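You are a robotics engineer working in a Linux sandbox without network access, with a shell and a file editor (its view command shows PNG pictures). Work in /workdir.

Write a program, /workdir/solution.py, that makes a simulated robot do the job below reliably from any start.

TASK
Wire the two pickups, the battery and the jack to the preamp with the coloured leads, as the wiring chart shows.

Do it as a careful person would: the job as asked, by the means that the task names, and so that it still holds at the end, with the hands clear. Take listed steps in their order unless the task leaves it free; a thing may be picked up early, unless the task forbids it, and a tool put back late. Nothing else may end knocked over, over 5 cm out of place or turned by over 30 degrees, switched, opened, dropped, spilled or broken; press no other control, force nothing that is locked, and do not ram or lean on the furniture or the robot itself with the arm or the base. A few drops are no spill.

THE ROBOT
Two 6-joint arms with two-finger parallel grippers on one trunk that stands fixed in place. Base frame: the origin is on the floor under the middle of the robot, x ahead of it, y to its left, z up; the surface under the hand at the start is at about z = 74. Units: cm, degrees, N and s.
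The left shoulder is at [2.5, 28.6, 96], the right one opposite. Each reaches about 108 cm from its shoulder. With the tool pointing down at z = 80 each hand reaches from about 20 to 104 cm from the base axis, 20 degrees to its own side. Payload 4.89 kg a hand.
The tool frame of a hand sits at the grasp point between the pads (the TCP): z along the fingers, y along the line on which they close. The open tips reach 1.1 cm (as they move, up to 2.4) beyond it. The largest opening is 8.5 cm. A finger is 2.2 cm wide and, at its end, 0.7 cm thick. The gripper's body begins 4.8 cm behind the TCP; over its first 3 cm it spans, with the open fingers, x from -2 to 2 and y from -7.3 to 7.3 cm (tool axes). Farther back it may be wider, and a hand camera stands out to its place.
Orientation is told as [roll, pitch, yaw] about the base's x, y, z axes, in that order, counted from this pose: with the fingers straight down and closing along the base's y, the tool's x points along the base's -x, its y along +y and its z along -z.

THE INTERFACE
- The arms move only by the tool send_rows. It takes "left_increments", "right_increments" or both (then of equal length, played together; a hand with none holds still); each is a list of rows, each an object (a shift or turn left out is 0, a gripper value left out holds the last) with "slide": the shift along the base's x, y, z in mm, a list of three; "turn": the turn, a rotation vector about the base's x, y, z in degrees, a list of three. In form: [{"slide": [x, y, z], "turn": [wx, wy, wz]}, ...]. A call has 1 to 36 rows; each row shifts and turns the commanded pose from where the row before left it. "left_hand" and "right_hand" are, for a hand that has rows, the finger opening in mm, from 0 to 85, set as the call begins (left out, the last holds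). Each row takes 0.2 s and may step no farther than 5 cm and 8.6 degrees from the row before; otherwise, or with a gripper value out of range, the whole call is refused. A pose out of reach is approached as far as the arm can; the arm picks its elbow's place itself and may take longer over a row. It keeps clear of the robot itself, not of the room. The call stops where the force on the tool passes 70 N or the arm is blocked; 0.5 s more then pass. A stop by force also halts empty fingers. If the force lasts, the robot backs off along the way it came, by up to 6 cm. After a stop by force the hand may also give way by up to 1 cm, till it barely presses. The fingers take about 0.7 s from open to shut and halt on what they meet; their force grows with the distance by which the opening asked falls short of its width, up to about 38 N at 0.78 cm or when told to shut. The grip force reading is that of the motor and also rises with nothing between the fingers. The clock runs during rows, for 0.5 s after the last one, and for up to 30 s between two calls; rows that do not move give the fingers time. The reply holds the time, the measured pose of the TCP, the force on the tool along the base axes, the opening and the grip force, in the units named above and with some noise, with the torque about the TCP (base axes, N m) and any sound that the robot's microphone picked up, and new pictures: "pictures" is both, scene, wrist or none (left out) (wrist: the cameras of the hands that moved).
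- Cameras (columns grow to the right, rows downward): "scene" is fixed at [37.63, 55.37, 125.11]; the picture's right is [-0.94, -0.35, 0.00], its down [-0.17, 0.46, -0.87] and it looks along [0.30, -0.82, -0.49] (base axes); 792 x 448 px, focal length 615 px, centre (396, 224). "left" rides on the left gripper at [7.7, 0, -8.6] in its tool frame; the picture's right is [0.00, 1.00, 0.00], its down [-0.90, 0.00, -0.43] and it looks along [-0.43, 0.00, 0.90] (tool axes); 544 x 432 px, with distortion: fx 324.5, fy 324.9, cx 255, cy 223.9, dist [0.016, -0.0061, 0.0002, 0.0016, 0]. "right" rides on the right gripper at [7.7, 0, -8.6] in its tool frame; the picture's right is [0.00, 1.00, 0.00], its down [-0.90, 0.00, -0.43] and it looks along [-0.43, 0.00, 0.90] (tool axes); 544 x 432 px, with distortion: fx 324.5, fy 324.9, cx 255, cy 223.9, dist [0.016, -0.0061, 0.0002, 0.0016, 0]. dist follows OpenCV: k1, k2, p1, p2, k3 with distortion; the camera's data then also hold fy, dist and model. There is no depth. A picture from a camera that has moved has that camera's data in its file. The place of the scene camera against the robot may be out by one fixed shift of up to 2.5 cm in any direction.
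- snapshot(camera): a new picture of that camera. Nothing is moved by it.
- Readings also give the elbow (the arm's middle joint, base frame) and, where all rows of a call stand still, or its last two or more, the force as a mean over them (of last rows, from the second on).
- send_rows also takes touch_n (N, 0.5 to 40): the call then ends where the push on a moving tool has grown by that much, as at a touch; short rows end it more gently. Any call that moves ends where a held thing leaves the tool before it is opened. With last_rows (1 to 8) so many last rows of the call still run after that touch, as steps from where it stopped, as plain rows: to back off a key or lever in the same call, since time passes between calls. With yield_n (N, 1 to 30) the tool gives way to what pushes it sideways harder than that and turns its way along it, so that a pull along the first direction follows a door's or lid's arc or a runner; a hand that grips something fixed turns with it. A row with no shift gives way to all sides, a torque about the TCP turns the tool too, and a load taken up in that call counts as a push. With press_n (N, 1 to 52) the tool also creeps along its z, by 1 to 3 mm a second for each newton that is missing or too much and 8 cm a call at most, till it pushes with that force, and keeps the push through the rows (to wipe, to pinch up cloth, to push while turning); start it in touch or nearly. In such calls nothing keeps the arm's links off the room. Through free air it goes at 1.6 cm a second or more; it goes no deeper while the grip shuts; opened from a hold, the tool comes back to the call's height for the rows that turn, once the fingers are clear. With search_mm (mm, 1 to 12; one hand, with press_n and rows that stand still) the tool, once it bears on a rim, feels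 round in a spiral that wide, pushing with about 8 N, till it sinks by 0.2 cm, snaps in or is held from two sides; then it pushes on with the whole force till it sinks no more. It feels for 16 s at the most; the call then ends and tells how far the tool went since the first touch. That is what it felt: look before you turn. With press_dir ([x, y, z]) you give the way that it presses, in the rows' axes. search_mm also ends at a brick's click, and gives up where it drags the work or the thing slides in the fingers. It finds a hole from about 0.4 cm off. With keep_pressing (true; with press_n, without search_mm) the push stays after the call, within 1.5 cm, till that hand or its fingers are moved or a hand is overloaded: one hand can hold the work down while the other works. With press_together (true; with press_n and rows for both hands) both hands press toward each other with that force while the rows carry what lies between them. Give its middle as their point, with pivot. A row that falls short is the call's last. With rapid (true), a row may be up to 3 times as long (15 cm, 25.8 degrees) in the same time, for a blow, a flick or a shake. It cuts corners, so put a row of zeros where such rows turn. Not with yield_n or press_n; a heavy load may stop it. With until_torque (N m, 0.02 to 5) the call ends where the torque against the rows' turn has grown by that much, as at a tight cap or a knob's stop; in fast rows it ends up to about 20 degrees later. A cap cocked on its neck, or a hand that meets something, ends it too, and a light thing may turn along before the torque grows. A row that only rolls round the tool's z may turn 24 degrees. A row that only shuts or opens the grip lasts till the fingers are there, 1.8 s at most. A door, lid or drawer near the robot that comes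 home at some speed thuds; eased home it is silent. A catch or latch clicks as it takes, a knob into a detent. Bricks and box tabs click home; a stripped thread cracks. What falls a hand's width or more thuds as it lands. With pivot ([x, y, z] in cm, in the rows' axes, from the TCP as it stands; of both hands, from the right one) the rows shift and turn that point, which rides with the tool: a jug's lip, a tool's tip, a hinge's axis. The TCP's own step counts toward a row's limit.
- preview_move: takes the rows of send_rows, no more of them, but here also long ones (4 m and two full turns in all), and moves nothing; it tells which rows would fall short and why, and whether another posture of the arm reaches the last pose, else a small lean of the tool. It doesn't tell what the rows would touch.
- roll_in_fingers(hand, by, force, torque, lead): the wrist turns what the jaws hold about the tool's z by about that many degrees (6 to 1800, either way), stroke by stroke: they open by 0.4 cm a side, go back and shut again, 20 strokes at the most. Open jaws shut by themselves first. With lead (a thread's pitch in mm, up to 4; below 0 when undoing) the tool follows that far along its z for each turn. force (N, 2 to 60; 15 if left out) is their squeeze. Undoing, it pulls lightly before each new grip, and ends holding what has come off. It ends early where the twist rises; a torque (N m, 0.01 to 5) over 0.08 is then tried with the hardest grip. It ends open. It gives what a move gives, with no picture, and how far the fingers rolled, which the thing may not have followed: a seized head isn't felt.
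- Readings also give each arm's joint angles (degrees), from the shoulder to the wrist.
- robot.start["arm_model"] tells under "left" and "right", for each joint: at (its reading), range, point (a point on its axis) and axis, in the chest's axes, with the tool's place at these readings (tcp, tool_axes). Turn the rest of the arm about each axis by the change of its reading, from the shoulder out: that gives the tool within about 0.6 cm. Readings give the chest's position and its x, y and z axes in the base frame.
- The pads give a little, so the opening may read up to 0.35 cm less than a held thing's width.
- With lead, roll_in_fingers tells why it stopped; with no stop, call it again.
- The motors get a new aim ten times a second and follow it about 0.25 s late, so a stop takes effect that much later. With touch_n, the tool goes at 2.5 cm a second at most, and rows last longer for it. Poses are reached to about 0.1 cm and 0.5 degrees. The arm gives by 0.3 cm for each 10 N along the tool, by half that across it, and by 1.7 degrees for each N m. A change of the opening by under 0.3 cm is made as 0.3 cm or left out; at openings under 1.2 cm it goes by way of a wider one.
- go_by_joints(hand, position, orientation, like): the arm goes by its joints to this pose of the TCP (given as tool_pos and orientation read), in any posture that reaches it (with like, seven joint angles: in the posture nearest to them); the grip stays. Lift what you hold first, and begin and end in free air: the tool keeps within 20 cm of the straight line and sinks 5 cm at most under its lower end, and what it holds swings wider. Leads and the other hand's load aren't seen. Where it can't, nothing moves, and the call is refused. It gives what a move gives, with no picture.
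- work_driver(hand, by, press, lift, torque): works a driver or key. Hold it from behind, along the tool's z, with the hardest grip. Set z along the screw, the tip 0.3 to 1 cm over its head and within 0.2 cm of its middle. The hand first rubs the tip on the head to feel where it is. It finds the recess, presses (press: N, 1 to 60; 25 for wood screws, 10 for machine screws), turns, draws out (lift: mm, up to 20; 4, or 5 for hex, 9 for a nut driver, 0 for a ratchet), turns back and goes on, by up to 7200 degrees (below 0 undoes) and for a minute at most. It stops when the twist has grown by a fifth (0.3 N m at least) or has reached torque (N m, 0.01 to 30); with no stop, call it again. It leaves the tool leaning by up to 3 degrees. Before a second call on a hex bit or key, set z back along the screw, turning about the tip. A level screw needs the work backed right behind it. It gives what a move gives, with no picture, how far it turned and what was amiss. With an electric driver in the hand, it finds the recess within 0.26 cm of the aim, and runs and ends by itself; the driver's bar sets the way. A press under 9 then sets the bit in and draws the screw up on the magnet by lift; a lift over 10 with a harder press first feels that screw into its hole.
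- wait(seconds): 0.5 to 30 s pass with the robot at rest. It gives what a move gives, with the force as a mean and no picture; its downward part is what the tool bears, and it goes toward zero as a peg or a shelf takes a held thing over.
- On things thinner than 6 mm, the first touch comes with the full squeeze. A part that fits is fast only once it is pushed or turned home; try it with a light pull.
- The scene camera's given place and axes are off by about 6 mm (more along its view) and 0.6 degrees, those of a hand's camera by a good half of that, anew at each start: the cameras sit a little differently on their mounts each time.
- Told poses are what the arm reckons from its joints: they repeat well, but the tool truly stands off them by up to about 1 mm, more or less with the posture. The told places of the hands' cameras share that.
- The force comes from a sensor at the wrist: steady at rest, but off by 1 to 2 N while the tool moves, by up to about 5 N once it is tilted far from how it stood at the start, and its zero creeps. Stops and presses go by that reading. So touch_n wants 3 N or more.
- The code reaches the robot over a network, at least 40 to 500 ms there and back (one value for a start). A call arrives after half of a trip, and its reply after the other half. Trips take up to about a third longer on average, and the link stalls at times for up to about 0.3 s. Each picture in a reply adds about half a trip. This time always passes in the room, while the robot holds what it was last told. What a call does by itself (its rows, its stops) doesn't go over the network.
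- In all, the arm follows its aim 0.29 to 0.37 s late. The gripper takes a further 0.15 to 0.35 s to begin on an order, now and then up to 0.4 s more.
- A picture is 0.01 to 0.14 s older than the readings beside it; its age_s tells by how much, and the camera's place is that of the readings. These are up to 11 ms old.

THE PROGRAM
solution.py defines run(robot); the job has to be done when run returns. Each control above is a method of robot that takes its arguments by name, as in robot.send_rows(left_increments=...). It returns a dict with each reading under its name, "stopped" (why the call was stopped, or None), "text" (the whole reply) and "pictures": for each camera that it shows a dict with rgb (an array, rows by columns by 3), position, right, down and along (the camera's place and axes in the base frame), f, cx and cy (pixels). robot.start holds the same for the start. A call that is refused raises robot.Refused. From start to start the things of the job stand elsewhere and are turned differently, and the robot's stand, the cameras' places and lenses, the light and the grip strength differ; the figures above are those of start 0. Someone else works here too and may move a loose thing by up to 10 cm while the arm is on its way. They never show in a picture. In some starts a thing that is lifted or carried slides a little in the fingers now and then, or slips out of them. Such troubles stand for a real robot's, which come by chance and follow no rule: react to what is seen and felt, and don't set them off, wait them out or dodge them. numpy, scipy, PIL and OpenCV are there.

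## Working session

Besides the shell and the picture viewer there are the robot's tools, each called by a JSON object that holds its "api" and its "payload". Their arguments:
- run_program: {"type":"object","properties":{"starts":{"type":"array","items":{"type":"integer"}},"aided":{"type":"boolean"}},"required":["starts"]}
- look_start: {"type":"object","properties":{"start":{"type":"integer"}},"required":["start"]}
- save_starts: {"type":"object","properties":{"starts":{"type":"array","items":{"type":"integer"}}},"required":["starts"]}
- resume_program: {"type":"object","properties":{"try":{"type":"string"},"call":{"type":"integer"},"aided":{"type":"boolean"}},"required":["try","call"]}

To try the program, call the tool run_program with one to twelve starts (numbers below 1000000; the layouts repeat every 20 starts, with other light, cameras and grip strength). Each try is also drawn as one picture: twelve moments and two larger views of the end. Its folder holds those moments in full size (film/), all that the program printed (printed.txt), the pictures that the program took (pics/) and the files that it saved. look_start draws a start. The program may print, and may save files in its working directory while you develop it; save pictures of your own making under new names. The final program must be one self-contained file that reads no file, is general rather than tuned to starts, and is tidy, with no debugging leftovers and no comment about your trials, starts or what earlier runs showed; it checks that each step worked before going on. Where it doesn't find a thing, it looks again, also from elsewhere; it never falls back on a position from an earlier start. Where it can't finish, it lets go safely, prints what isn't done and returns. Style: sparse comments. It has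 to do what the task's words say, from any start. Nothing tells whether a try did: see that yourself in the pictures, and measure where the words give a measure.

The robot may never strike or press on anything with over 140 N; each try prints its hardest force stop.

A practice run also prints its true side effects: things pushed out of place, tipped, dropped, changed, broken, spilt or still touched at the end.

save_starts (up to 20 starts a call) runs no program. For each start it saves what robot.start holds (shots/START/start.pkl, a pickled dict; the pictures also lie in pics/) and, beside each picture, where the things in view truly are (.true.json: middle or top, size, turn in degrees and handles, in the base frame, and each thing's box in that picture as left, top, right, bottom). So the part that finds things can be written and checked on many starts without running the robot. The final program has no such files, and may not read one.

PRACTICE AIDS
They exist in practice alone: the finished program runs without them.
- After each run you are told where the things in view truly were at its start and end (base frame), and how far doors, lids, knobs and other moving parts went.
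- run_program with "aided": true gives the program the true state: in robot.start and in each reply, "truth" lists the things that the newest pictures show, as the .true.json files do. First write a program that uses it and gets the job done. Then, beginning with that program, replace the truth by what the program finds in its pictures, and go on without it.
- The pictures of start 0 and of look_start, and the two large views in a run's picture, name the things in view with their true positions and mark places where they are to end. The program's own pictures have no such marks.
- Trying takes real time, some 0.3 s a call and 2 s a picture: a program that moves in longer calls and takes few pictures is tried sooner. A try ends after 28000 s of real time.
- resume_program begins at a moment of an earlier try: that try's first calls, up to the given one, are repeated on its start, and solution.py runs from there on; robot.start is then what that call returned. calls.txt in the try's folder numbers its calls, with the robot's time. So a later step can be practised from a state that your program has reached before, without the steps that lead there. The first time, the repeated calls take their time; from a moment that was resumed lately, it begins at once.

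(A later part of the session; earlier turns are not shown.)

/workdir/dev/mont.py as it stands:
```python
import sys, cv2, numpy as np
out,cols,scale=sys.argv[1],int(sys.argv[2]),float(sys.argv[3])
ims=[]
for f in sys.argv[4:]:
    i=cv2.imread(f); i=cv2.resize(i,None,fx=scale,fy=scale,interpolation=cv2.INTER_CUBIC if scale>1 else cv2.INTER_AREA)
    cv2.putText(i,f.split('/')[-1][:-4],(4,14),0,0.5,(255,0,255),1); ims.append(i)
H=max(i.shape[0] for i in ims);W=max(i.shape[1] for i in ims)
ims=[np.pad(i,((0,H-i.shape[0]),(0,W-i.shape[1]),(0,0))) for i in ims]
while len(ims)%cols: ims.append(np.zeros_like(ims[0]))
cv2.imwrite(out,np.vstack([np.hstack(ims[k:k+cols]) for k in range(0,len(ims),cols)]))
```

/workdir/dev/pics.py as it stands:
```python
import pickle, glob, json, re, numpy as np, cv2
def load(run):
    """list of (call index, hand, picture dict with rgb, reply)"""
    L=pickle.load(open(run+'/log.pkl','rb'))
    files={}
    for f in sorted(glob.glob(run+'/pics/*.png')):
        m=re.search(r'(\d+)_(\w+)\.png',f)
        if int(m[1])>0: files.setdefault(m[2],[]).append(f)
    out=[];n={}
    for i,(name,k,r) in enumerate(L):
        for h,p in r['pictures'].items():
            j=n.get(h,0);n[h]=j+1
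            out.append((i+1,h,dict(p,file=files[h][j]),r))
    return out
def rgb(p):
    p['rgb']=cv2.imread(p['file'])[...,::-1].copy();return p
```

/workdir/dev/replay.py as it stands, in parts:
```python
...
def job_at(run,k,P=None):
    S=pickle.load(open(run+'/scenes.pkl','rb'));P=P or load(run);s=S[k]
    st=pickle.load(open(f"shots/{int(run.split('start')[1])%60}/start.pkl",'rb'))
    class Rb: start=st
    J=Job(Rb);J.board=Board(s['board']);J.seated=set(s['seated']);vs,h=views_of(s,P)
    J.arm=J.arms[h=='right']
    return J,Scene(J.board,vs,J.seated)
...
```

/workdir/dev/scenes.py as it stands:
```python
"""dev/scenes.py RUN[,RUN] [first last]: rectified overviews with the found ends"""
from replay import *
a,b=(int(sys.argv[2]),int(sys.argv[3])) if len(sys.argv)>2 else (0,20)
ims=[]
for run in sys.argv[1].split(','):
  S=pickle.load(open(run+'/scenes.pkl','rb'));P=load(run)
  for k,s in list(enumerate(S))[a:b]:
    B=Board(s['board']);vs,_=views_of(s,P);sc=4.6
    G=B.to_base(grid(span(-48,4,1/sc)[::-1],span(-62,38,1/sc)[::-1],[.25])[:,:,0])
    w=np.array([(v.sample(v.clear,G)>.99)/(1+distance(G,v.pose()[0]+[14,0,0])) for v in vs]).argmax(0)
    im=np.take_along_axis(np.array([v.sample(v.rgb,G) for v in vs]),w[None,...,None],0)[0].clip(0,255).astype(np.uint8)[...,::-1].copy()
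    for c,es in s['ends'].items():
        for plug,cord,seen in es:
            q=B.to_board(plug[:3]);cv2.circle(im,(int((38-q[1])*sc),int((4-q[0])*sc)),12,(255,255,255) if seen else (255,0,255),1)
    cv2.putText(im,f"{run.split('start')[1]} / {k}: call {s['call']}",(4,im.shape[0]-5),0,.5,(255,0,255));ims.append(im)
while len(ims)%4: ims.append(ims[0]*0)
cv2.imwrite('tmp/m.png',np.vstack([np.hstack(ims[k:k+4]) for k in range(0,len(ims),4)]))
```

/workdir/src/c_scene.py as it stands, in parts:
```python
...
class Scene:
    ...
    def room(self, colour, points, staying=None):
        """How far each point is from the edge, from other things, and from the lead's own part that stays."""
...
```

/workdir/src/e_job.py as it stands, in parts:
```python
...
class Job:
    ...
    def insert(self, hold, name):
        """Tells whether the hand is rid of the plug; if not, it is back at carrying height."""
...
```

{"api": "run_program", "payload": {"starts": [41,47,50,52,53,49], "aided": true}}

```text
start 41: the program ran to its end; ended at 943 s after 278 calls; force stops 0; side effects: none; picture: runs/017_start41/film.png
truly, at the start (base frame, cm): green lead middle [44.3, -10.5, 74.3]; green plug middle [55.6, -11.5, 74.6], turned -109.0 degrees; green plug middle [53.9, -16.3, 74.5], turned -108.0 degrees; red lead middle [51.8, -8.6, 74.3]; red plug middle [61.4, -2.8, 74.5], turned -72.0 degrees; red plug middle [63.0, -7.4, 74.5], turned -71.0 degrees; yellow lead middle [52.4, 24.3, 74.2]; yellow plug middle [63.2, 21.3, 74.5], turned -118.0 degrees; yellow plug middle [60.9, 17.1, 74.5], turned -118.0 degrees; blue lead middle [50.3, 4.3, 74.2]; blue plug middle [60.9, 7.9, 74.5], turned -84.0 degrees; blue plug middle [61.4, 3.2, 74.5],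 turned -84.0 degrees; knurled ring nut middle [66.2, 33.5, 75.8], turned 90.0 degrees; knurled ring nut middle [61.8, 33.5, 75.8], turned 90.0 degrees; hex jack nut middle [70.6, 33.5, 75.8], turned 90.0 degrees; knurled ring nut middle [57.4, 33.5, 75.8], turned 90.0 degrees
truly, at the end (base frame, cm): green lead middle [59.8, 8.9, 75.6]; green plug middle [70.4, 5.1, 77.3], turned 90.0 degrees; green plug middle [70.4, 13.5, 77.3], turned 90.0 degrees; red lead middle [60.9, 12.0, 75.5]; red plug middle [70.4, 22.5, 77.3], turned -90.0 degrees; red plug middle [70.4, 1.7, 77.3], turned -90.0 degrees; yellow lead middle [61.2, -12.1, 75.4]; yellow plug middle [70.4, -1.7, 77.3], turned -90.0 degrees; yellow plug middle [70.4, -22.2, 77.3], turned 90.0 degrees; blue lead middle [59.7, -8.8, 75.5]; blue plug middle [70.4, -5.1, 77.3], turned -90.0 degrees; blue plug middle [70.4, -13.5, 77.3], turned -90.0 degrees; brass base plate middle [53.3, -66.5, 76.6], turned -90.0 degrees; brass washer middle [57.4, 39.1, 75.7], turned 90.0 degrees; alnico bar middle [60.8, -66.5, 75.8], turned -90.0 degrees; knurled ring nut middle [57.4, 33.5, 75.8], turned 90.0 degrees
All four leads are connected.
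278 calls 109 pictures 12 scenes

start 47: the program ran to its end; ended at 865 s after 262 calls; force stops 0; side effects: none; picture: runs/017_start47/film.png
truly, at the start (base frame, cm): green lead middle [59.6, -6.9, 74.2]; green plug middle [70.4, -10.0, 74.5], turned -119.0 degrees; green plug middle [68.1, -14.2, 74.5], turned -119.0 degrees; red lead middle [58.1, 11.2, 74.3]; red plug middle [68.4, 7.0, 74.5], turned -122.0 degrees; red plug middle [65.8, 2.9, 74.5], turned -126.0 degrees; yellow lead middle [48.4, 22.7, 74.2]; yellow plug middle [59.2, 25.5, 74.5], turned -88.0 degrees; yellow plug middle [59.4, 20.8, 74.5], turned -88.0 degrees; blue lead middle [59.2, 17.4, 74.3]; blue plug middle [69.8, 21.2, 74.5], turned -81.0 degrees; blue plug middle [70.4, 16.5, 74.5], turned -86.0 degrees; knurled ring nut middle [62.4, 43.5, 75.8], turned 90.0 degrees; knurled ring nut middle [66.8, 43.5, 75.8], turned 90.0 degrees; brass washer middle [62.4, 49.1, 75.7], turned 90.0 degrees; brass washer middle [66.8, 49.1, 75.7], turned 90.0 degrees
truly, at the end (base frame, cm): green lead middle [64.8, 19.9, 75.5]; green plug middle [75.4, 23.5, 77.3], turned -90.0 degrees; green plug middle [75.4, 15.1, 77.3], turned -91.0 degrees; red lead middle [65.9, 22.2, 75.4]; red plug middle [75.4, 32.5, 77.3], turned -90.0 degrees; red plug middle [75.4, 11.7, 77.3], turned -90.0 degrees; yellow lead middle [66.1, -1.8, 75.8]; yellow plug middle [75.4, 8.3, 77.3], turned 90.0 degrees; yellow plug middle [75.4, -12.2, 77.3], turned -90.0 degrees; blue lead middle [64.8, 1.5, 75.3]; blue plug middle [75.3, 4.9, 77.3], turned -90.0 degrees; blue plug middle [75.4, -3.5, 77.3], turned -90.0 degrees; brass base plate middle [58.3, -56.5, 76.6], turned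 -90.0 degrees; brass washer middle [62.4, 49.1, 75.7], turned 90.0 degrees; knurled ring nut middle [62.4, 43.5, 75.8], turned 90.0 degrees; alnico bar middle [65.8, -56.5, 75.8], turned -90.0 degrees
All four leads are connected.
262 calls 103 pictures 11 scenes

start 50: the program ran to its end; ended at 1025 s after 292 calls; force stops 0; side effects: none; picture: runs/017_start50/film.png
truly, at the start (base frame, cm): green lead middle [68.3, -19.8, 74.2]; green plug middle [79.0, -16.4, 74.5], turned -84.0 degrees; green plug middle [79.5, -21.1, 74.5], turned -84.0 degrees; red lead middle [66.8, -10.9, 74.2]; red plug middle [76.0, -4.5, 74.5], turned -67.0 degrees; red plug middle [77.8, -8.9, 74.5], turned -67.0 degrees; yellow lead middle [69.5, 21.1, 74.2]; yellow plug middle [80.1, 24.6, 74.5], turned -84.0 degrees; yellow plug middle [80.6, 19.8, 74.5], turned -84.0 degrees; blue lead middle [70.6, 4.3, 74.2]; blue plug middle [80.5, 9.5, 74.5], turned -75.0 degrees; blue plug middle [81.8, 4.8, 74.5], turned -75.0 degrees; knurled ring nut middle [72.4, 33.5, 75.8], turned 90.0 degrees; knurled ring nut middle [76.8, 33.5, 75.8], turned 90.0 degrees; brass washer middle [72.4, 39.1, 75.7], turned 90.0 degrees; knurled ring nut middle [81.2, 33.5, 75.8], turned 90.0 degrees
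truly, at the end (base frame, cm): green lead middle [74.7, 9.6, 75.6]; green plug middle [85.4, 13.5, 77.3], turned -90.0 degrees; green plug middle [85.4, 5.1, 77.3], turned -90.0 degrees; red lead middle [75.9, 12.2, 75.5]; red plug middle [85.4, 22.5, 77.3], turned -90.0 degrees; red plug middle [85.4, 1.7, 77.3], turned -90.0 degrees; yellow lead middle [76.1, -11.6, 75.4]; yellow plug middle [85.4, -1.7, 77.3], turned 90.0 degrees; yellow plug middle [85.4, -22.2, 77.3], turned -90.0 degrees; blue lead middle [74.7, -8.8, 76.1]; blue plug middle [85.4, -5.1, 77.3], turned 90.0 degrees; blue plug middle [85.4, -13.5, 77.3], turned -90.0 degrees; brass base plate middle [68.3, -66.5, 76.6], turned -90.0 degrees
All four leads are connected.
292 calls 114 pictures 14 scenes

start 52: the program ran to its end; ended at 951 s after 281 calls; force stops 0; side effects: none; picture: runs/017_start52/film.png
truly, at the start (base frame, cm): green lead middle [63.6, -32.4, 74.2]; green plug middle [72.9, -26.1, 74.5], turned -68.0 degrees; green plug middle [74.7, -30.5, 74.5], turned -68.0 degrees; red lead middle [66.2, -13.0, 74.4]; red plug middle [77.2, -11.8, 74.5], turned -97.0 degrees; red plug middle [76.6, -16.6, 74.5], turned -97.0 degrees; yellow lead middle [60.2, 11.1, 74.2]; yellow plug middle [70.8, 7.6, 74.5], turned -120.0 degrees; yellow plug middle [68.4, 3.5, 74.5], turned -120.0 degrees; blue lead middle [57.9, -14.2, 74.2]; blue plug middle [68.6, -10.9, 74.5], turned -85.0 degrees; blue plug middle [69.0, -15.7, 74.5], turned -85.0 degrees; knurled ring nut middle [67.4, 23.5, 75.8], turned 90.0 degrees; knurled ring nut middle [71.8, 23.5, 75.8], turned 90.0 degrees; brass washer middle [67.4, 29.1, 75.7], turned 90.0 degrees; brass washer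 middle [71.8, 29.1, 75.7], turned 90.0 degrees
truly, at the end (base frame, cm): green lead middle [69.8, -0.2, 75.5]; green plug middle [80.4, 3.5, 77.3], turned -90.0 degrees; green plug middle [80.4, -4.9, 77.3], turned -90.0 degrees; red lead middle [70.9, 2.1, 75.4]; red plug middle [80.4, 12.5, 77.3], turned -90.0 degrees; red plug middle [80.4, -8.3, 77.3], turned -90.0 degrees; yellow lead middle [71.1, -22.3, 75.3]; yellow plug middle [80.4, -11.7, 77.3], turned -90.0 degrees; yellow plug middle [80.4, -32.2, 77.3], turned -91.0 degrees; blue lead middle [69.8, -20.1, 75.5]; blue plug middle [80.4, -15.1, 77.3], turned -90.0 degrees; blue plug middle [80.4, -23.5, 77.3], turned -90.0 degrees; brass base plate middle [63.3, -76.5, 76.6], turned -90.0 degrees
All four leads are connected.
281 calls 111 pictures 13 scenes

start 53: the program ran to its end; ended at 975 s after 261 calls; force stops 0; side effects: none; picture: runs/017_start53/film.png
truly, at the start (base frame, cm): green lead middle [60.1, -9.7, 74.2]; green plug middle [70.6, -12.6, 74.5], turned -117.0 degrees; green plug middle [69.2, -16.4, 74.5], turned -115.0 degrees; red lead middle [62.5, 1.2, 74.5]; red plug middle [73.3, 0.5, 74.5], turned 95.0 degrees; red plug middle [70.9, -4.3, 74.5], turned 43.0 degrees; yellow lead middle [61.6, 22.0, 74.2]; yellow plug middle [72.8, 22.8, 74.5], turned -98.0 degrees; yellow plug middle [72.1, 18.1, 74.5], turned -98.0 degrees; blue lead middle [64.7, 5.1, 74.2]; blue plug middle [75.4, 8.5, 74.5], turned -85.0 degrees; blue plug middle [75.9, 3.7, 74.5], turned -85.0 degrees; knurled ring nut middle [67.4, 38.5, 75.8], turned 90.0 degrees; knurled ring nut middle [71.8, 38.5, 75.8], turned 90.0 degrees; brass washer middle [67.4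, 44.1, 75.7], turned 90.0 degrees; knurled ring nut middle [76.2, 38.5, 75.8], turned 90.0 degrees
truly, at the end (base frame, cm): green lead middle [69.8, 14.8, 75.5]; green plug middle [80.4, 18.5, 77.3], turned -90.0 degrees; red lead middle [71.0, 17.0, 76.0]; red plug middle [80.4, 27.5, 77.3], turned 90.0 degrees; yellow lead middle [74.0, -8.0, 76.5]; brass base plate middle [63.3, -61.5, 76.6], turned -90.0 degrees; knurled ring nut middle [67.4, 38.5, 75.8], turned 90.0 degrees; alnico bar middle [70.8, -61.5, 75.8], turned -90.0 degrees
All four leads are connected.
261 calls 103 pictures 11 scenes

start 49: the program ran to its end; ended at 893 s after 260 calls; force stops 0; side effects: none; picture: runs/017_start49/film.png
truly, at the start (base frame, cm): green lead middle [55.2, -20.4, 74.2]; green plug middle [65.4, -15.9, 74.5], turned -79.0 degrees; green plug middle [66.4, -20.6, 74.5], turned -79.0 degrees; red lead middle [55.1, -4.8, 74.2]; red plug middle [63.7, 2.3, 74.5], turned -63.0 degrees; red plug middle [65.9, -1.9, 74.5], turned -63.0 degrees; yellow lead middle [49.1, 21.3, 74.2]; yellow plug middle [58.8, 26.8, 74.5], turned -73.0 degrees; yellow plug middle [60.2, 22.2, 74.5], turned -73.0 degrees; blue lead middle [53.8, 12.6, 74.2]; blue plug middle [65.0, 13.9, 74.5], turned -95.0 degrees; blue plug middle [64.5, 9.2, 74.5], turned -95.0 degrees; knurled ring nut middle [57.4, 38.5, 75.8], turned 90.0 degrees; knurled ring nut middle [61.8, 38.5, 75.8], turned 90.0 degrees; brass washer middle [57.4, 44.1, 75.7], turned 90.0 degrees; brass washer middle [61.8, 44.1, 75.7], turned 90.0 degrees
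truly, at the end (base frame, cm): green lead middle [59.7, 14.8, 75.5]; green plug middle [70.4, 18.5, 77.3], turned -90.0 degrees; green plug middle [70.4, 10.1, 77.3], turned -90.0 degrees; red lead middle [60.9, 17.2, 75.4]; red plug middle [70.4, 27.5, 77.3], turned -90.0 degrees; yellow lead middle [61.0, -7.1, 75.7]; yellow plug middle [70.4, -17.2, 77.3], turned -90.0 degrees; brass base plate middle [53.3, -61.5, 76.6], turned -90.0 degrees; alnico bar middle [60.8, -61.5, 75.8], turned -90.0 degrees; knurled ring nut middle [57.4, 38.5, 75.8], turned 90.0 degrees; knurled ring nut middle [61.8, 38.5, 75.8], turned 90.0 degrees; knurled ring nut middle [66.2, 38.5, 75.8], turned 90.0 degrees; control pot middle [60.9, 76.1, 75.6], turned -102.0 degrees; brass washer middle [70.6, 44.1, 75.7], turned 90.0 degrees; bare control plate middle [72.0, 60.0, 75.8], turned -90.0 degrees
All four leads are connected.
260 calls 102 pictures 12 scenes
```

```bash
cd /workdir && cp src/*.py $(mkdir -p tmp/src_017 && echo tmp/src_017)/; python3 dev/scenes.py runs/017_start53 0 12; grep -vE "calib|lowered|gripped|pushed|snap|in hand" runs/017_start53/notes.txt | cut -c1-190
```

```text
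[2 5s] board [81.38,5.38,74.0,0.0] 0.76
[19 64s] SCENE R(-11,-9,-48R)(-8,-4,2R) G(-12,-21,-22R)(-11,-17,-25L) B(-6,-1,6R)(-6,4,5L) Y(-9,13,-8R)(-9,18,-9L)
[21 78s] closer yellow 0.50 [-9.86,13.08,0.5,-8.84] 0.06 0.00
[27 109s] lay yellow [-43.17,-51.07,0.0,0.0] [-4.92,-51.01,0.0,0.0] 34.98 0.00
[39 163s] SCENE R(-8,-4,4R)(-11,-9,-48L) G(-12,-21,-26R)(-11,-18,-26L) B(-6,-1,5R)(-6,3,4L) Y(-41,-51,175L)(-4,-51,1R)
[41 176s] closer blue 0.50 [-6.55,3.35,0.5,6.16] 0.10 0.00
[47 206s] lay blue [-43.18,-46.07,0.0,0.0] [-4.93,-46.01,0.0,0.0] 15.00 0.00
[57 247s] SCENE R(-8,-4,4R)(-11,-9,-49L) G(-11,-17,-26L)(-12,-21,-19R) B(-4,-46,6L)(-36,-51,-132R?) Y
[57 247s] connect red preamp 9 V left 0.28
[60 264s] closer red 0.50 [-8.71,-4.48,0.5,3.66] 0.05 0.00
[66 295s] lay red [-22.77,26.73,0.01,-90.0] [-4.2,1.69,0.01,0.0] -0.10 0.00
[73 320s] entered preamp 9 V [0.0,-0.0,0.01] 0.41
[74 325s] searched 1.61
[79 338s] SCENE R(-21,26,102L) G(-12,-21,-26R)(-11,-17,-26L) B(-4,-46,8L)(-38,-48,-152R?) Y
[79 338s] connect red battery left 0.31
[81 347s] closer red 0.50 [-20.59,25.6,0.5,101.16] 0.04 0.00
[90 376s] entered battery [0.0,-0.01,0.04] 0.67
[96 393s] SCENE G(-11,-17,-26L)(-12,-21,-22R) B(-4,-46,8L)(-39,-47,-158R?) Y
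[96 393s] connect green neck pickup left 0.08
[98 401s] closer green 0.50 [-11.3,-17.41,0.5,-26.34] 0.01 0.00
[104 432s] lay green [-18.43,-13.53,0.01,100.0] [-4.22,13.49,0.01,0.0] 4.98 0.00
[111 457s] entered neck pickup [0.0,-0.01,0.02] 0.68
[117 473s] SCENE G(-18,-12,-92R) B(-4,-46,6L)(-39,-47,-160R?) Y
[117 473s] connect green preamp NECK left 0.28
[119 481s] closer green 0.50 [-18.11,-12.18,0.5,-91.34] 0.06 0.00
[128 512s] entered preamp NECK [0.0,-0.0,0.0] 0.62
[137 539s] SCENE B(-42,-46,-174R)(-4,-46,2L) Y(-41,-51,175L)(-4,-51,0R)
[137 539s] connect yellow jack right 0.08
[139 548s] closer yellow 0.50 [-4.9,-50.98,0.5,-1.34] 0.07 0.09
[144 561s] aside yellow [-16.43,-48.03,0.0,-20.0]
[153 595s] SCENE B(-41,-46,-174R)(-4,-46,0L) Y(-41,-52,-180R)(-17,-47,-14L)
[153 595s] connect yellow preamp OUT right 0.19
[155 603s] closer yellow 0.50 [-16.94,-47.35,0.5,-15.09] 0.02 0.04
[161 634s] lay yellow [-8.41,-26.22,-0.0,130.0] [-4.2,-1.71,-0.0,-0.0] -0.00 0.00
[168 660s] entered preamp OUT [-0.0,0.02,-0.01] 0.29
[169 665s] searched 1.73
[174 678s] SCENE B(-4,-46,8L)(-37,-50,-138R?) Y(-7,-23,-72R)
[174 678s] connect yellow jack right 0.22
[176 686s] closer yellow 0.50 [-7.49,-22.13,0.5,-75.09] 0.04 0.00
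[185 710s] entered jack [-0.0,0.0,-0.01] 0.55
[186 723s]    * stopped in row 10 (right hand): it sank and bears again,or is held from two sides; the commanded pose is now the measured one
[186 723s] searched 1.38
[195 750s] SCENE B(-42,-46,-175R)(-4,-46,1L)
[195 750s] connect blue preamp BRIDGE right 0.16
[197 758s] closer blue 0.50 [-4.87,-46.14,0.5,3.66] 0.12 0.05
[203 788s] lay blue [-13.74,-37.78,-0.0,100.0] [-4.19,-5.11,-0.0,-0.0] -0.08 0.00
[210 813s] entered preamp BRIDGE [-0.0,0.01,-0.0] 0.25
[211 819s]    * stopped in row 10 (right hand): it sank and bears again,or is held from two sides; the commanded pose is now the measured one
[211 819s] searched 0.82
[219 841s] socket preamp BRIDGE True 0.45
[230 872s] socket preamp BRIDGE True 0.12
[234 886s] SCENE B(-14,-36,-91R)
[234 886s] connect blue bridge pickup right 0.27
[236 894s] closer blue 0.50 [-14.38,-35.68,0.5,-93.84] 0.08 0.07
[245 926s] entered bridge pickup [-0.0,0.02,-0.03] 0.08
[246 931s] searched 1.67
[252 948s] socket jack True 0.03
[253 950s] socket bridge pickup True 0.09
[254 953s] socket preamp BRIDGE True 0.06
[255 954s] socket preamp OUT True -0.00
[256 956s] socket preamp 9 V True 0.03
[258 966s] socket preamp NECK True 0.06
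[259 969s] socket neck pickup True 0.03
[260 971s] socket battery True -0.00
```

View /workdir/tmp/m.png

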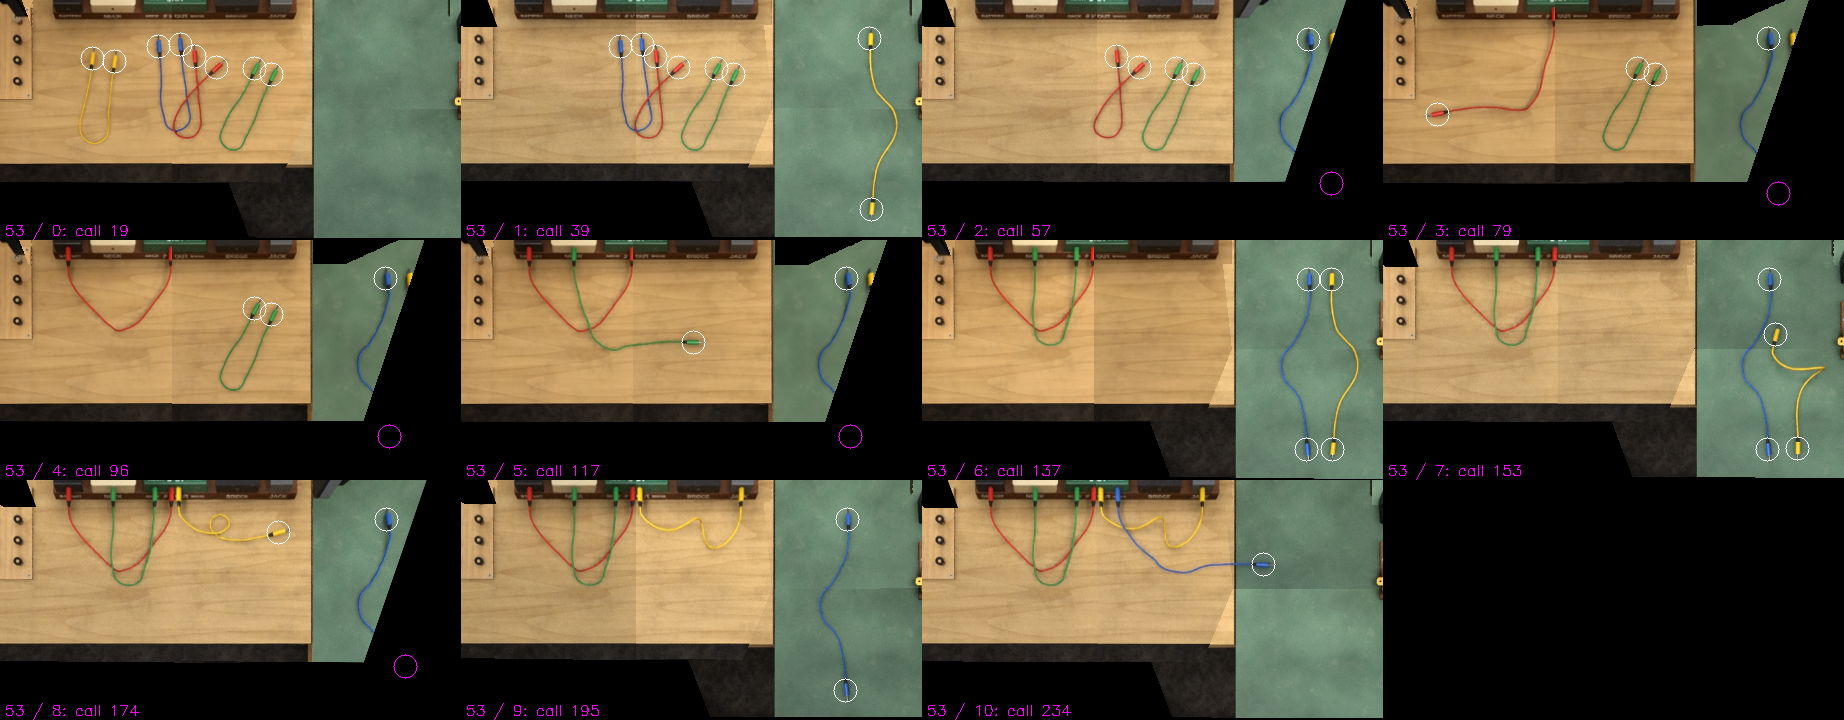

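```bash
cd /workdir && for s in 41 47 49 50 52 53; do echo "== $s"; grep -E "lay |aside|carry|not refound|regripped|searched|entered" runs/017_start$s/notes.txt | sed -E 's/^\[([0-9]+) [0-9]+s\]/\1/' | awk '/entered/{printf "e%s ", $NF; next} /searched/{printf "s%s ", $NF; next} /lay/{printf "\n  %s %s %s %s ", $1,$2,$3,$4; next} {printf "<%s> ", $0}'; echo; grep "in hand" runs/017_start$s/notes.txt | awk '{printf "%s/%s/%s ", $5,$6,$7}'; echo; done; cat > tmp/t2.py <<'E'
import sys; sys.path.insert(0,'/workdir/dev')
from replay import *
ims=[]
for run,k in (('runs/017_start53',1),('runs/017_start41',1),('runs/017_start47',0)):
    J,sc=job_at(run,k)
    f=sc.room('blue',sc.cells);ims.append(np.clip(f*30,0,255).astype(np.uint8)[::-1,::-1])
cv2.imwrite('tmp/m.png',np.hstack(ims))
E
python3 tmp/t2.py
```

```text
== 41

  27 lay blue [-43.28,-50.97,0.0,0.0] 
  47 lay yellow [-43.27,-38.97,0.0,0.0] 
  65 lay red [-23.26,25.04,-0.0,-90.0] e0.68 e0.56 <105 aside green [-15.76,-22.49,0.0,20.0]> 
  120 lay green [-25.47,31.06,0.0,-80.0] e0.62 e0.29 s1.28 <164 aside yellow [-12.02,-38.99,0.0,0.0]> 
  181 lay yellow [-22.72,2.88,-0.0,-90.0] e0.73 e0.58 
  221 lay blue [-18.47,-32.09,0.0,100.0] e0.25 s0.83 <240 regripped 0.67> e0.74 
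-0.03/0.09/0.00 -0.21/-0.24/0.00 -0.03/-0.06/0.00 -0.06/0.09/0.00 -0.03/-0.06/0.00 -0.15/-0.09/0.00 -0.12/-0.24/0.00 -0.15/-0.12/0.00 -0.06/-0.12/0.00 -0.18/-0.15/0.00 0.00/-0.24/0.00 -0.12/-0.15/0.00 -0.12/-0.09/0.00 -0.06/-0.09/0.00 -0.09/-0.03/0.00 0.00/-0.18/0.00 0.03/0.00/0.00 -0.09/-0.03/0.00 -0.24/-0.09/0.00 
== 47

  27 lay yellow [-43.25,-51.0,0.0,0.0] 
  47 lay blue [-43.25,-39.0,0.0,0.0] 
  66 lay red [-18.45,-4.5,-0.01,100.0] e0.15 s1.16 e0.07 s1.06 
  108 lay green [-18.45,-13.5,-0.01,100.0] e0.13 s1.53 e0.07 s1.51 
  149 lay blue [-18.45,-32.11,0.01,100.0] e0.34 s0.94 <168 regripped 0.71> e0.68 <205 aside yellow [-12.0,-48.0,0.0,0.0]> 
  222 lay yellow [-18.45,-28.71,0.0,100.0] e0.68 e0.66 
-0.12/-0.12/0.00 -0.03/0.12/0.00 -0.24/-0.24/0.00 -0.18/-0.18/0.00 -0.09/-0.09/0.00 -0.03/0.00/0.00 -0.15/-0.12/0.00 -0.12/-0.15/0.00 -0.15/-0.18/0.00 -0.03/0.00/0.00 0.03/-0.09/0.00 0.00/0.00/0.00 -0.12/-0.06/0.00 -0.24/-0.09/0.00 0.09/-0.15/0.00 0.00/-0.03/0.00 0.03/0.12/0.00 -0.06/-0.09/0.00 -0.15/-0.12/0.00 
== 49

  27 lay yellow [-43.41,-50.87,0.0,0.0] 
  47 lay blue [-43.37,-39.87,0.0,0.0] 
  66 lay red [-18.47,-4.45,-0.01,100.0] e0.69 e0.57 
  104 lay green [-18.5,-13.45,-0.01,100.0] e0.07 s1.70 e0.69 <144 aside blue [-12.12,-39.71,0.0,0.0]> 
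  161 lay blue [-25.45,12.53,0.0,-80.0] e0.73 e0.58 <201 aside yellow [-12.15,-47.96,0.0,0.0]> 
  218 lay yellow [-10.02,-23.11,-0.0,130.0] e0.70 e0.67 
0.00/-0.03/0.00 -0.21/-0.18/0.00 0.03/0.06/0.00 0.06/0.09/0.00 0.03/0.06/0.00 0.00/0.03/0.00 -0.03/-0.03/0.00 0.00/0.03/0.00 -0.03/-0.03/0.00 -0.06/0.00/0.00 0.18/-0.09/0.00 -0.18/-0.06/0.00 -0.15/-0.06/0.00 -0.12/-0.09/0.00 -0.12/-0.06/0.00 0.09/-0.18/0.00 -0.12/-0.15/0.00 -0.12/-0.06/0.00 -0.21/-0.24/0.00 -0.18/-0.18/0.00 
== 50

  27 lay blue [-43.25,-51.0,0.0,0.0] <47 aside yellow [-12.75,14.25,0.0,0.0]> 
  65 lay yellow [-43.25,-39.0,0.0,0.0] 
  84 lay red [-18.46,-4.5,0.01,100.0] e0.43 s1.22 e0.70 <124 aside green [-12.0,-13.5,0.0,0.0]> 
  140 lay green [-19.8,-10.16,0.0,100.0] e0.56 e0.65 <179 aside yellow [-12.0,-39.0,0.0,0.0]> 
  196 lay yellow [-14.96,-28.4,-0.0,110.0] e0.56 e0.30 s1.63 <235 aside blue [-12.0,-48.0,0.0,0.0]> 
  252 lay blue [-18.46,-32.1,-0.0,100.0] e0.70 e0.21 s1.61 
-0.09/-0.03/0.00 -0.03/-0.15/0.00 0.06/0.00/0.00 0.06/0.12/0.00 -0.15/-0.09/0.00 -0.18/-0.12/0.00 0.06/0.06/0.00 0.06/0.12/0.00 -0.06/0.00/0.00 -0.12/-0.03/0.00 0.00/-0.24/0.00 -0.18/-0.21/0.00 -0.15/-0.06/0.00 -0.12/-0.18/0.00 -0.12/-0.09/0.00 0.06/-0.21/0.00 -0.24/-0.18/0.00 -0.15/-0.06/0.00 -0.06/-0.03/0.00 -0.18/-0.06/0.00 
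== 52

  27 lay yellow [-43.58,-50.72,0.0,0.0] <48 aside blue [-12.82,-10.42,0.0,0.0]> <66 aside blue [-9.82,-10.44,0.0,0.0]> 
  83 lay blue [-43.55,-45.72,0.0,0.0] 
  101 lay red [-22.55,26.91,0.0,-90.0] e0.48 s1.19 e-0.16 s1.56 
  143 lay green [-18.54,-13.38,0.0,100.0] e0.15 s1.54 e0.16 s1.56 <182 aside yellow [-13.77,-41.91,0.0,0.0]> 
  199 lay yellow [-22.7,3.01,0.0,-90.0] e0.69 e0.69 
  239 lay blue [-25.4,12.61,-0.0,-80.0] e0.36 s1.05 e0.73 
-0.09/-0.15/0.00 -0.21/-0.18/0.00 -0.06/-0.06/0.00 -0.06/0.00/0.00 -0.09/-0.12/0.00 -0.06/-0.03/0.00 -0.12/-0.12/0.00 -0.15/-0.12/0.00 -0.18/-0.21/0.00 -0.09/-0.03/0.00 0.06/-0.21/0.00 -0.12/-0.18/0.00 -0.12/-0.06/0.00 -0.18/-0.18/0.00 -0.18/-0.15/0.00 0.06/-0.09/0.00 0.03/-0.03/0.00 -0.09/0.00/0.00 -0.15/-0.03/0.00 
== 53

  27 lay yellow [-43.17,-51.07,0.0,0.0] 
  47 lay blue [-43.18,-46.07,0.0,0.0] 
  66 lay red [-22.77,26.73,0.01,-90.0] e0.41 s1.61 e0.67 
  104 lay green [-18.43,-13.53,0.01,100.0] e0.68 e0.62 <144 aside yellow [-16.43,-48.03,0.0,-20.0]> 
  161 lay yellow [-8.41,-26.22,-0.0,130.0] e0.29 s1.73 e0.55 s1.38 
  203 lay blue [-13.74,-37.78,-0.0,100.0] e0.25 s0.82 <222 regripped 0.73> e0.08 s1.67 
-0.12/-0.15/0.00 -0.15/-0.09/0.00 -0.06/0.03/0.00 0.00/0.12/0.00 0.06/0.03/0.00 0.09/0.09/0.00 -0.03/0.00/0.00 -0.03/-0.03/0.00 0.03/0.03/0.00 0.03/0.06/0.00 0.09/-0.24/0.00 -0.12/-0.15/0.00 -0.09/-0.12/0.00 -0.09/-0.12/0.00 -0.03/-0.03/0.00 -0.06/-0.24/0.00 -0.03/-0.18/0.00 -0.12/-0.09/0.00 -0.12/-0.06/0.00 
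```

View /workdir/tmp/m.png

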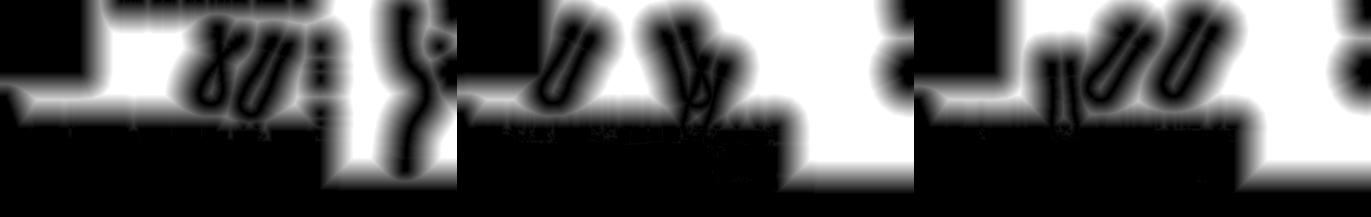

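```bash
cd /workdir && cat dev/held.py; for s in 41 47 53; do echo "== $s"; grep -A14 "entered preamp BRIDGE" runs/017_start$s/notes.txt | cut -c1-110 | grep -v SCENE; done; python3 dev/held.py runs/017_start47 | tail -22
```

```text
import pickle, sys, numpy as np
from scipy.spatial.transform import Rotation as R
L=pickle.load(open(sys.argv[1]+'/log.pkl','rb'))
prev=None
for i,(n,k,r) in enumerate(L):
    for h in ('left','right'):
        if h in r['pictures'] and r.get('truth') and f'{h}_gripper_width' in r and 0.6<r[f'{h}_gripper_width']<1.3:
            p=np.array(r[f'{h}_tool_pos']);o=r[f'{h}_orientation'];M=R.from_euler('xyz',o,degrees=True)
            T=[t for t in r['truth'] if 'plug' in t['name']]
            if not T: continue
            t=min(T,key=lambda t:np.linalg.norm(np.array(t['centre'])-p-[0,0,-2]))
            d=M.inv().apply(np.array(t['centre'])-p)
            print(i+1,h[0],t['name'][:3],'rel',d.round(2),'tilt',t.get('tilt'),'dyaw',round((t['yaw']+90-o[2]+90)%180-90),'z',p[2].round(1),'w',r[f'{h}_gripper_width'],'gf',r[f'{h}_grip_force'],'snap' if 'snap' in r['text'] else '')
== 41
[228 802s] entered preamp BRIDGE [-0.0,-0.01,0.02] 0.25
[229 806s]    * stopped in row 10 (right hand): it sank and bears again,or is held from two sides; the command
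[229 806s] searched 0.83
[230 808s] pushed 22 0.85
[231 812s] pushed 32 1.95
[237 827s] socket preamp BRIDGE True 0.24
[240 834s] regripped 0.67
[241 836s]    * heard: snap
[241 836s] pushed 22 -0.98
[247 852s] socket preamp BRIDGE True 0.15
[251 864s] connect blue bridge pickup right 0.27
[253 871s] closer blue 0.50 [-18.67,-31.89,0.5,-91.21] 0.04 0.08
[256 877s] lowered -0.01
[257 880s] gripped 0.95
== 47
[156 550s] entered preamp BRIDGE [0.0,-0.01,-0.01] 0.34
[157 565s]    * stopped in row 10 (right hand): it sank and bears again,or is held from two sides; the command
[157 565s] searched 0.94
[158 567s] pushed 22 0.98
[159 570s] pushed 32 1.98
[165 585s] socket preamp BRIDGE True 0.30
[168 592s] regripped 0.71
[169 594s]    * heard: snap
[169 594s] pushed 22 -1.07
[175 608s] socket preamp BRIDGE True 0.18
[179 621s] connect blue bridge pickup right 0.27
[181 628s] closer blue 0.50 [-18.77,-31.49,0.5,-90.0] 0.09 0.07
[184 634s] lowered -0.04
[185 636s] gripped 0.99
== 53
[210 813s] entered preamp BRIDGE [-0.0,0.01,-0.0] 0.25
[211 819s]    * stopped in row 10 (right hand): it sank and bears again,or is held from two sides; the command
[211 819s] searched 0.82
[212 821s] pushed 22 0.84
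[213 825s] pushed 32 1.96
[219 841s] socket preamp BRIDGE True 0.45
[222 849s] regripped 0.73
[223 852s] pushed 22 -1.24
[224 855s]    * heard: snap
[224 855s] pushed 40 -0.59
[230 872s] socket preamp BRIDGE True 0.12
[234 886s] connect blue bridge pickup right 0.27
[236 894s] closer blue 0.50 [-14.38,-35.68,0.5,-93.84] 0.08 0.07
[239 901s] lowered 0.04
26 r yel rel [ 0.39 -0.05 -1.86] tilt 90 dyaw 0 z 83.5 w 0.99 gf 29.9 
46 r blu rel [ 0.63 -0.03 -1.77] tilt 91 dyaw 0 z 83.5 w 0.99 gf 29.8 
65 l red rel [ 0.54  0.02 -1.97] tilt 90 dyaw 0 z 83.5 w 0.99 gf 29.8 
71 l red rel [ 0.5  -0.02 -1.97] tilt 90 dyaw 0 z 79.2 w 0.99 gf 30.1 
88 l red rel [ 0.62 -0.07 -1.95] tilt 90 dyaw 0 z 83.4 w 0.99 gf 29.3 
90 l red rel [ 0.65 -0.01 -1.95] tilt 90 dyaw 0 z 79.2 w 0.99 gf 29.7 
107 l gre rel [ 0.53 -0.02 -1.98] tilt 90 dyaw 0 z 83.5 w 0.99 gf 29.7 
113 l gre rel [ 0.49  0.05 -1.99] tilt 90 dyaw 0 z 79.2 w 0.99 gf 30.2 
128 l gre rel [ 0.55 -0.03 -2.02] tilt 90 dyaw 0 z 83.5 w 0.99 gf 29.8 
130 l gre rel [ 0.58  0.02 -2.  ] tilt 90 dyaw 0 z 79.2 w 0.99 gf 30.6 
148 r blu rel [ 0.37  0.03 -1.68] tilt 84 dyaw -2 z 83.5 w 0.99 gf 30.7 
154 r blu rel [ 0.38  0.02 -1.66] tilt 84 dyaw -2 z 79.2 w 0.99 gf 29.8 
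186 r blu rel [ 0.32 -0.05 -1.84] tilt 90 dyaw 0 z 83.4 w 0.96 gf 29.7 
188 r blu rel [ 0.34 -0.04 -1.88] tilt 91 dyaw 0 z 79.2 w 0.99 gf 29.4 
205 r yel rel [ 0.31  0.   -1.74] tilt 82 dyaw -2 z 83.4 w 0.96 gf 29.8 
221 r yel rel [ 0.55  0.03 -1.85] tilt 90 dyaw 0 z 83.4 w 0.96 gf 29.6 
227 r yel rel [ 0.53 -0.03 -1.8 ] tilt 90 dyaw 0 z 79.1 w 0.96 gf 30.1 
242 r yel rel [ 0.42 -0.08 -1.87] tilt 90 dyaw 0 z 83.5 w 0.96 gf 29.9 
244 r yel rel [ 0.34  0.04 -1.85] tilt 90 dyaw 0 z 79.2 w 0.96 gf 29.9 
```

```bash
cd /workdir && cat > dev/lanes.py <<'E'
import pickle, sys, numpy as np
for run in sys.argv[1:]:
    L=pickle.load(open(run+'/log.pkl','rb'));B=pickle.load(open(run+'/scenes.pkl','rb'))[0]['board'];seen={}
    for i,(n,k,r) in enumerate(L):
        for t in r.get('truth') or []:
            c=np.array(t['centre'])-B[:3]
            if 'plug' in t['name'] and c[1]<-30 and c[2]<1.2:
                key=(t['name'][:3],round(c[0]/3),round(c[1]/3));v=(round(c[0]),round(c[1]),round(c[2],1),t.get('tilt'))
                if key not in seen: seen[key]=v
    print(run[-7:],*[f"{k[0]}{v}".replace('np.float64','').replace(' ','') for k,v in seen.items()])
E
python3 dev/lanes.py runs/017*; for s in 41 49 50 52 53; do python3 dev/held.py runs/017_start$s | awk '$0~/z 83/{for(i=1;i<=NF;i++) if($i=="tilt") printf "%s:%s ", $3,$(i+1)}'; echo; done; python3 - <<'E'
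import sys; sys.path.insert(0,'/workdir/dev')
from pics import *
P=load('runs/017_start47');fs=[p['file'] for i,h,p,r in P if i in (142,143,148,199,200,205)]
import subprocess;subprocess.run(['python3','dev/mont.py','tmp/m.png','3','1.0']+fs)
E
```

```text
start41 blu(-41,-50,(0.5),90) blu(-4,-51,(1.2),90) yel(-42,-40,(0.5),90) yel(-5,-39,(1.2),90) yel(-12,-39,(0.6),82) blu(-19,-33,(0.5),90)
start47 yel(-41,-50,(0.5),90) yel(-5,-51,(1.2),91) blu(-42,-38,(0.5),90) blu(-4,-39,(0.5),90) blu(-19,-32,(0.5),90) yel(-41,-49,(0.5),90) yel(-12,-48,(0.6),82)
start49 yel(-42,-49,(0.6),90) yel(-41,-50,(0.6),90) yel(-5,-51,(0.6),90) blu(-42,-41,(0.6),90) blu(-42,-40,(0.6),90) blu(-5,-40,(0.6),90) blu(-4,-40,(0.8),80) blu(-12,-40,(0.8),80) yel(-12,-48,(0.8),82)
start50 blu(-41,-50,(0.5),90) blu(-4,-51,(1.2),90) yel(-41,-38,(0.5),90) yel(-5,-39,(0.7),90) yel(-41,-37,(0.5),90) yel(-12,-39,(0.6),82) blu(-41,-49,(0.5),90) blu(-12,-48,(0.7),82)
start52 yel(-42,-52,(0.5),90) yel(-5,-51,(1.2),91) blu(-43,-47,(0.5),90) blu(-43,-46,(0.5),90) blu(-5,-46,(1.2),90) yel(-14,-42,(0.8),84)
start53 yel(-42,-52,(0.5),90) yel(-5,-51,(0.5),90) blu(-42,-45,(0.5),90) blu(-5,-46,(0.5),90) yel(-17,-48,(0.6),82) yel(-16,-48,(0.5),90) blu(-15,-38,(0.5),90) blu(-15,-36,(0.5),90)
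blu:90 yel:90 red:91 red:90 gre:89 gre:89 yel:82 yel:90 yel:90 blu:82 blu:90 
yel:90 blu:90 red:90 red:90 gre:90 gre:90 blu:80 blu:90 blu:90 yel:82 yel:90 yel:90 
blu:90 yel:90 yel:88 red:90 red:90 gre:90 gre:90 gre:90 yel:82 yel:90 yel:90 blu:82 blu:90 blu:90 
yel:90 blu:90 red:90 red:90 gre:90 gre:90 yel:82 yel:90 yel:90 blu:83 blu:90 
yel:90 blu:90 red:92 red:90 gre:90 gre:90 yel:82 yel:90 yel:90 blu:82 blu:90 
```

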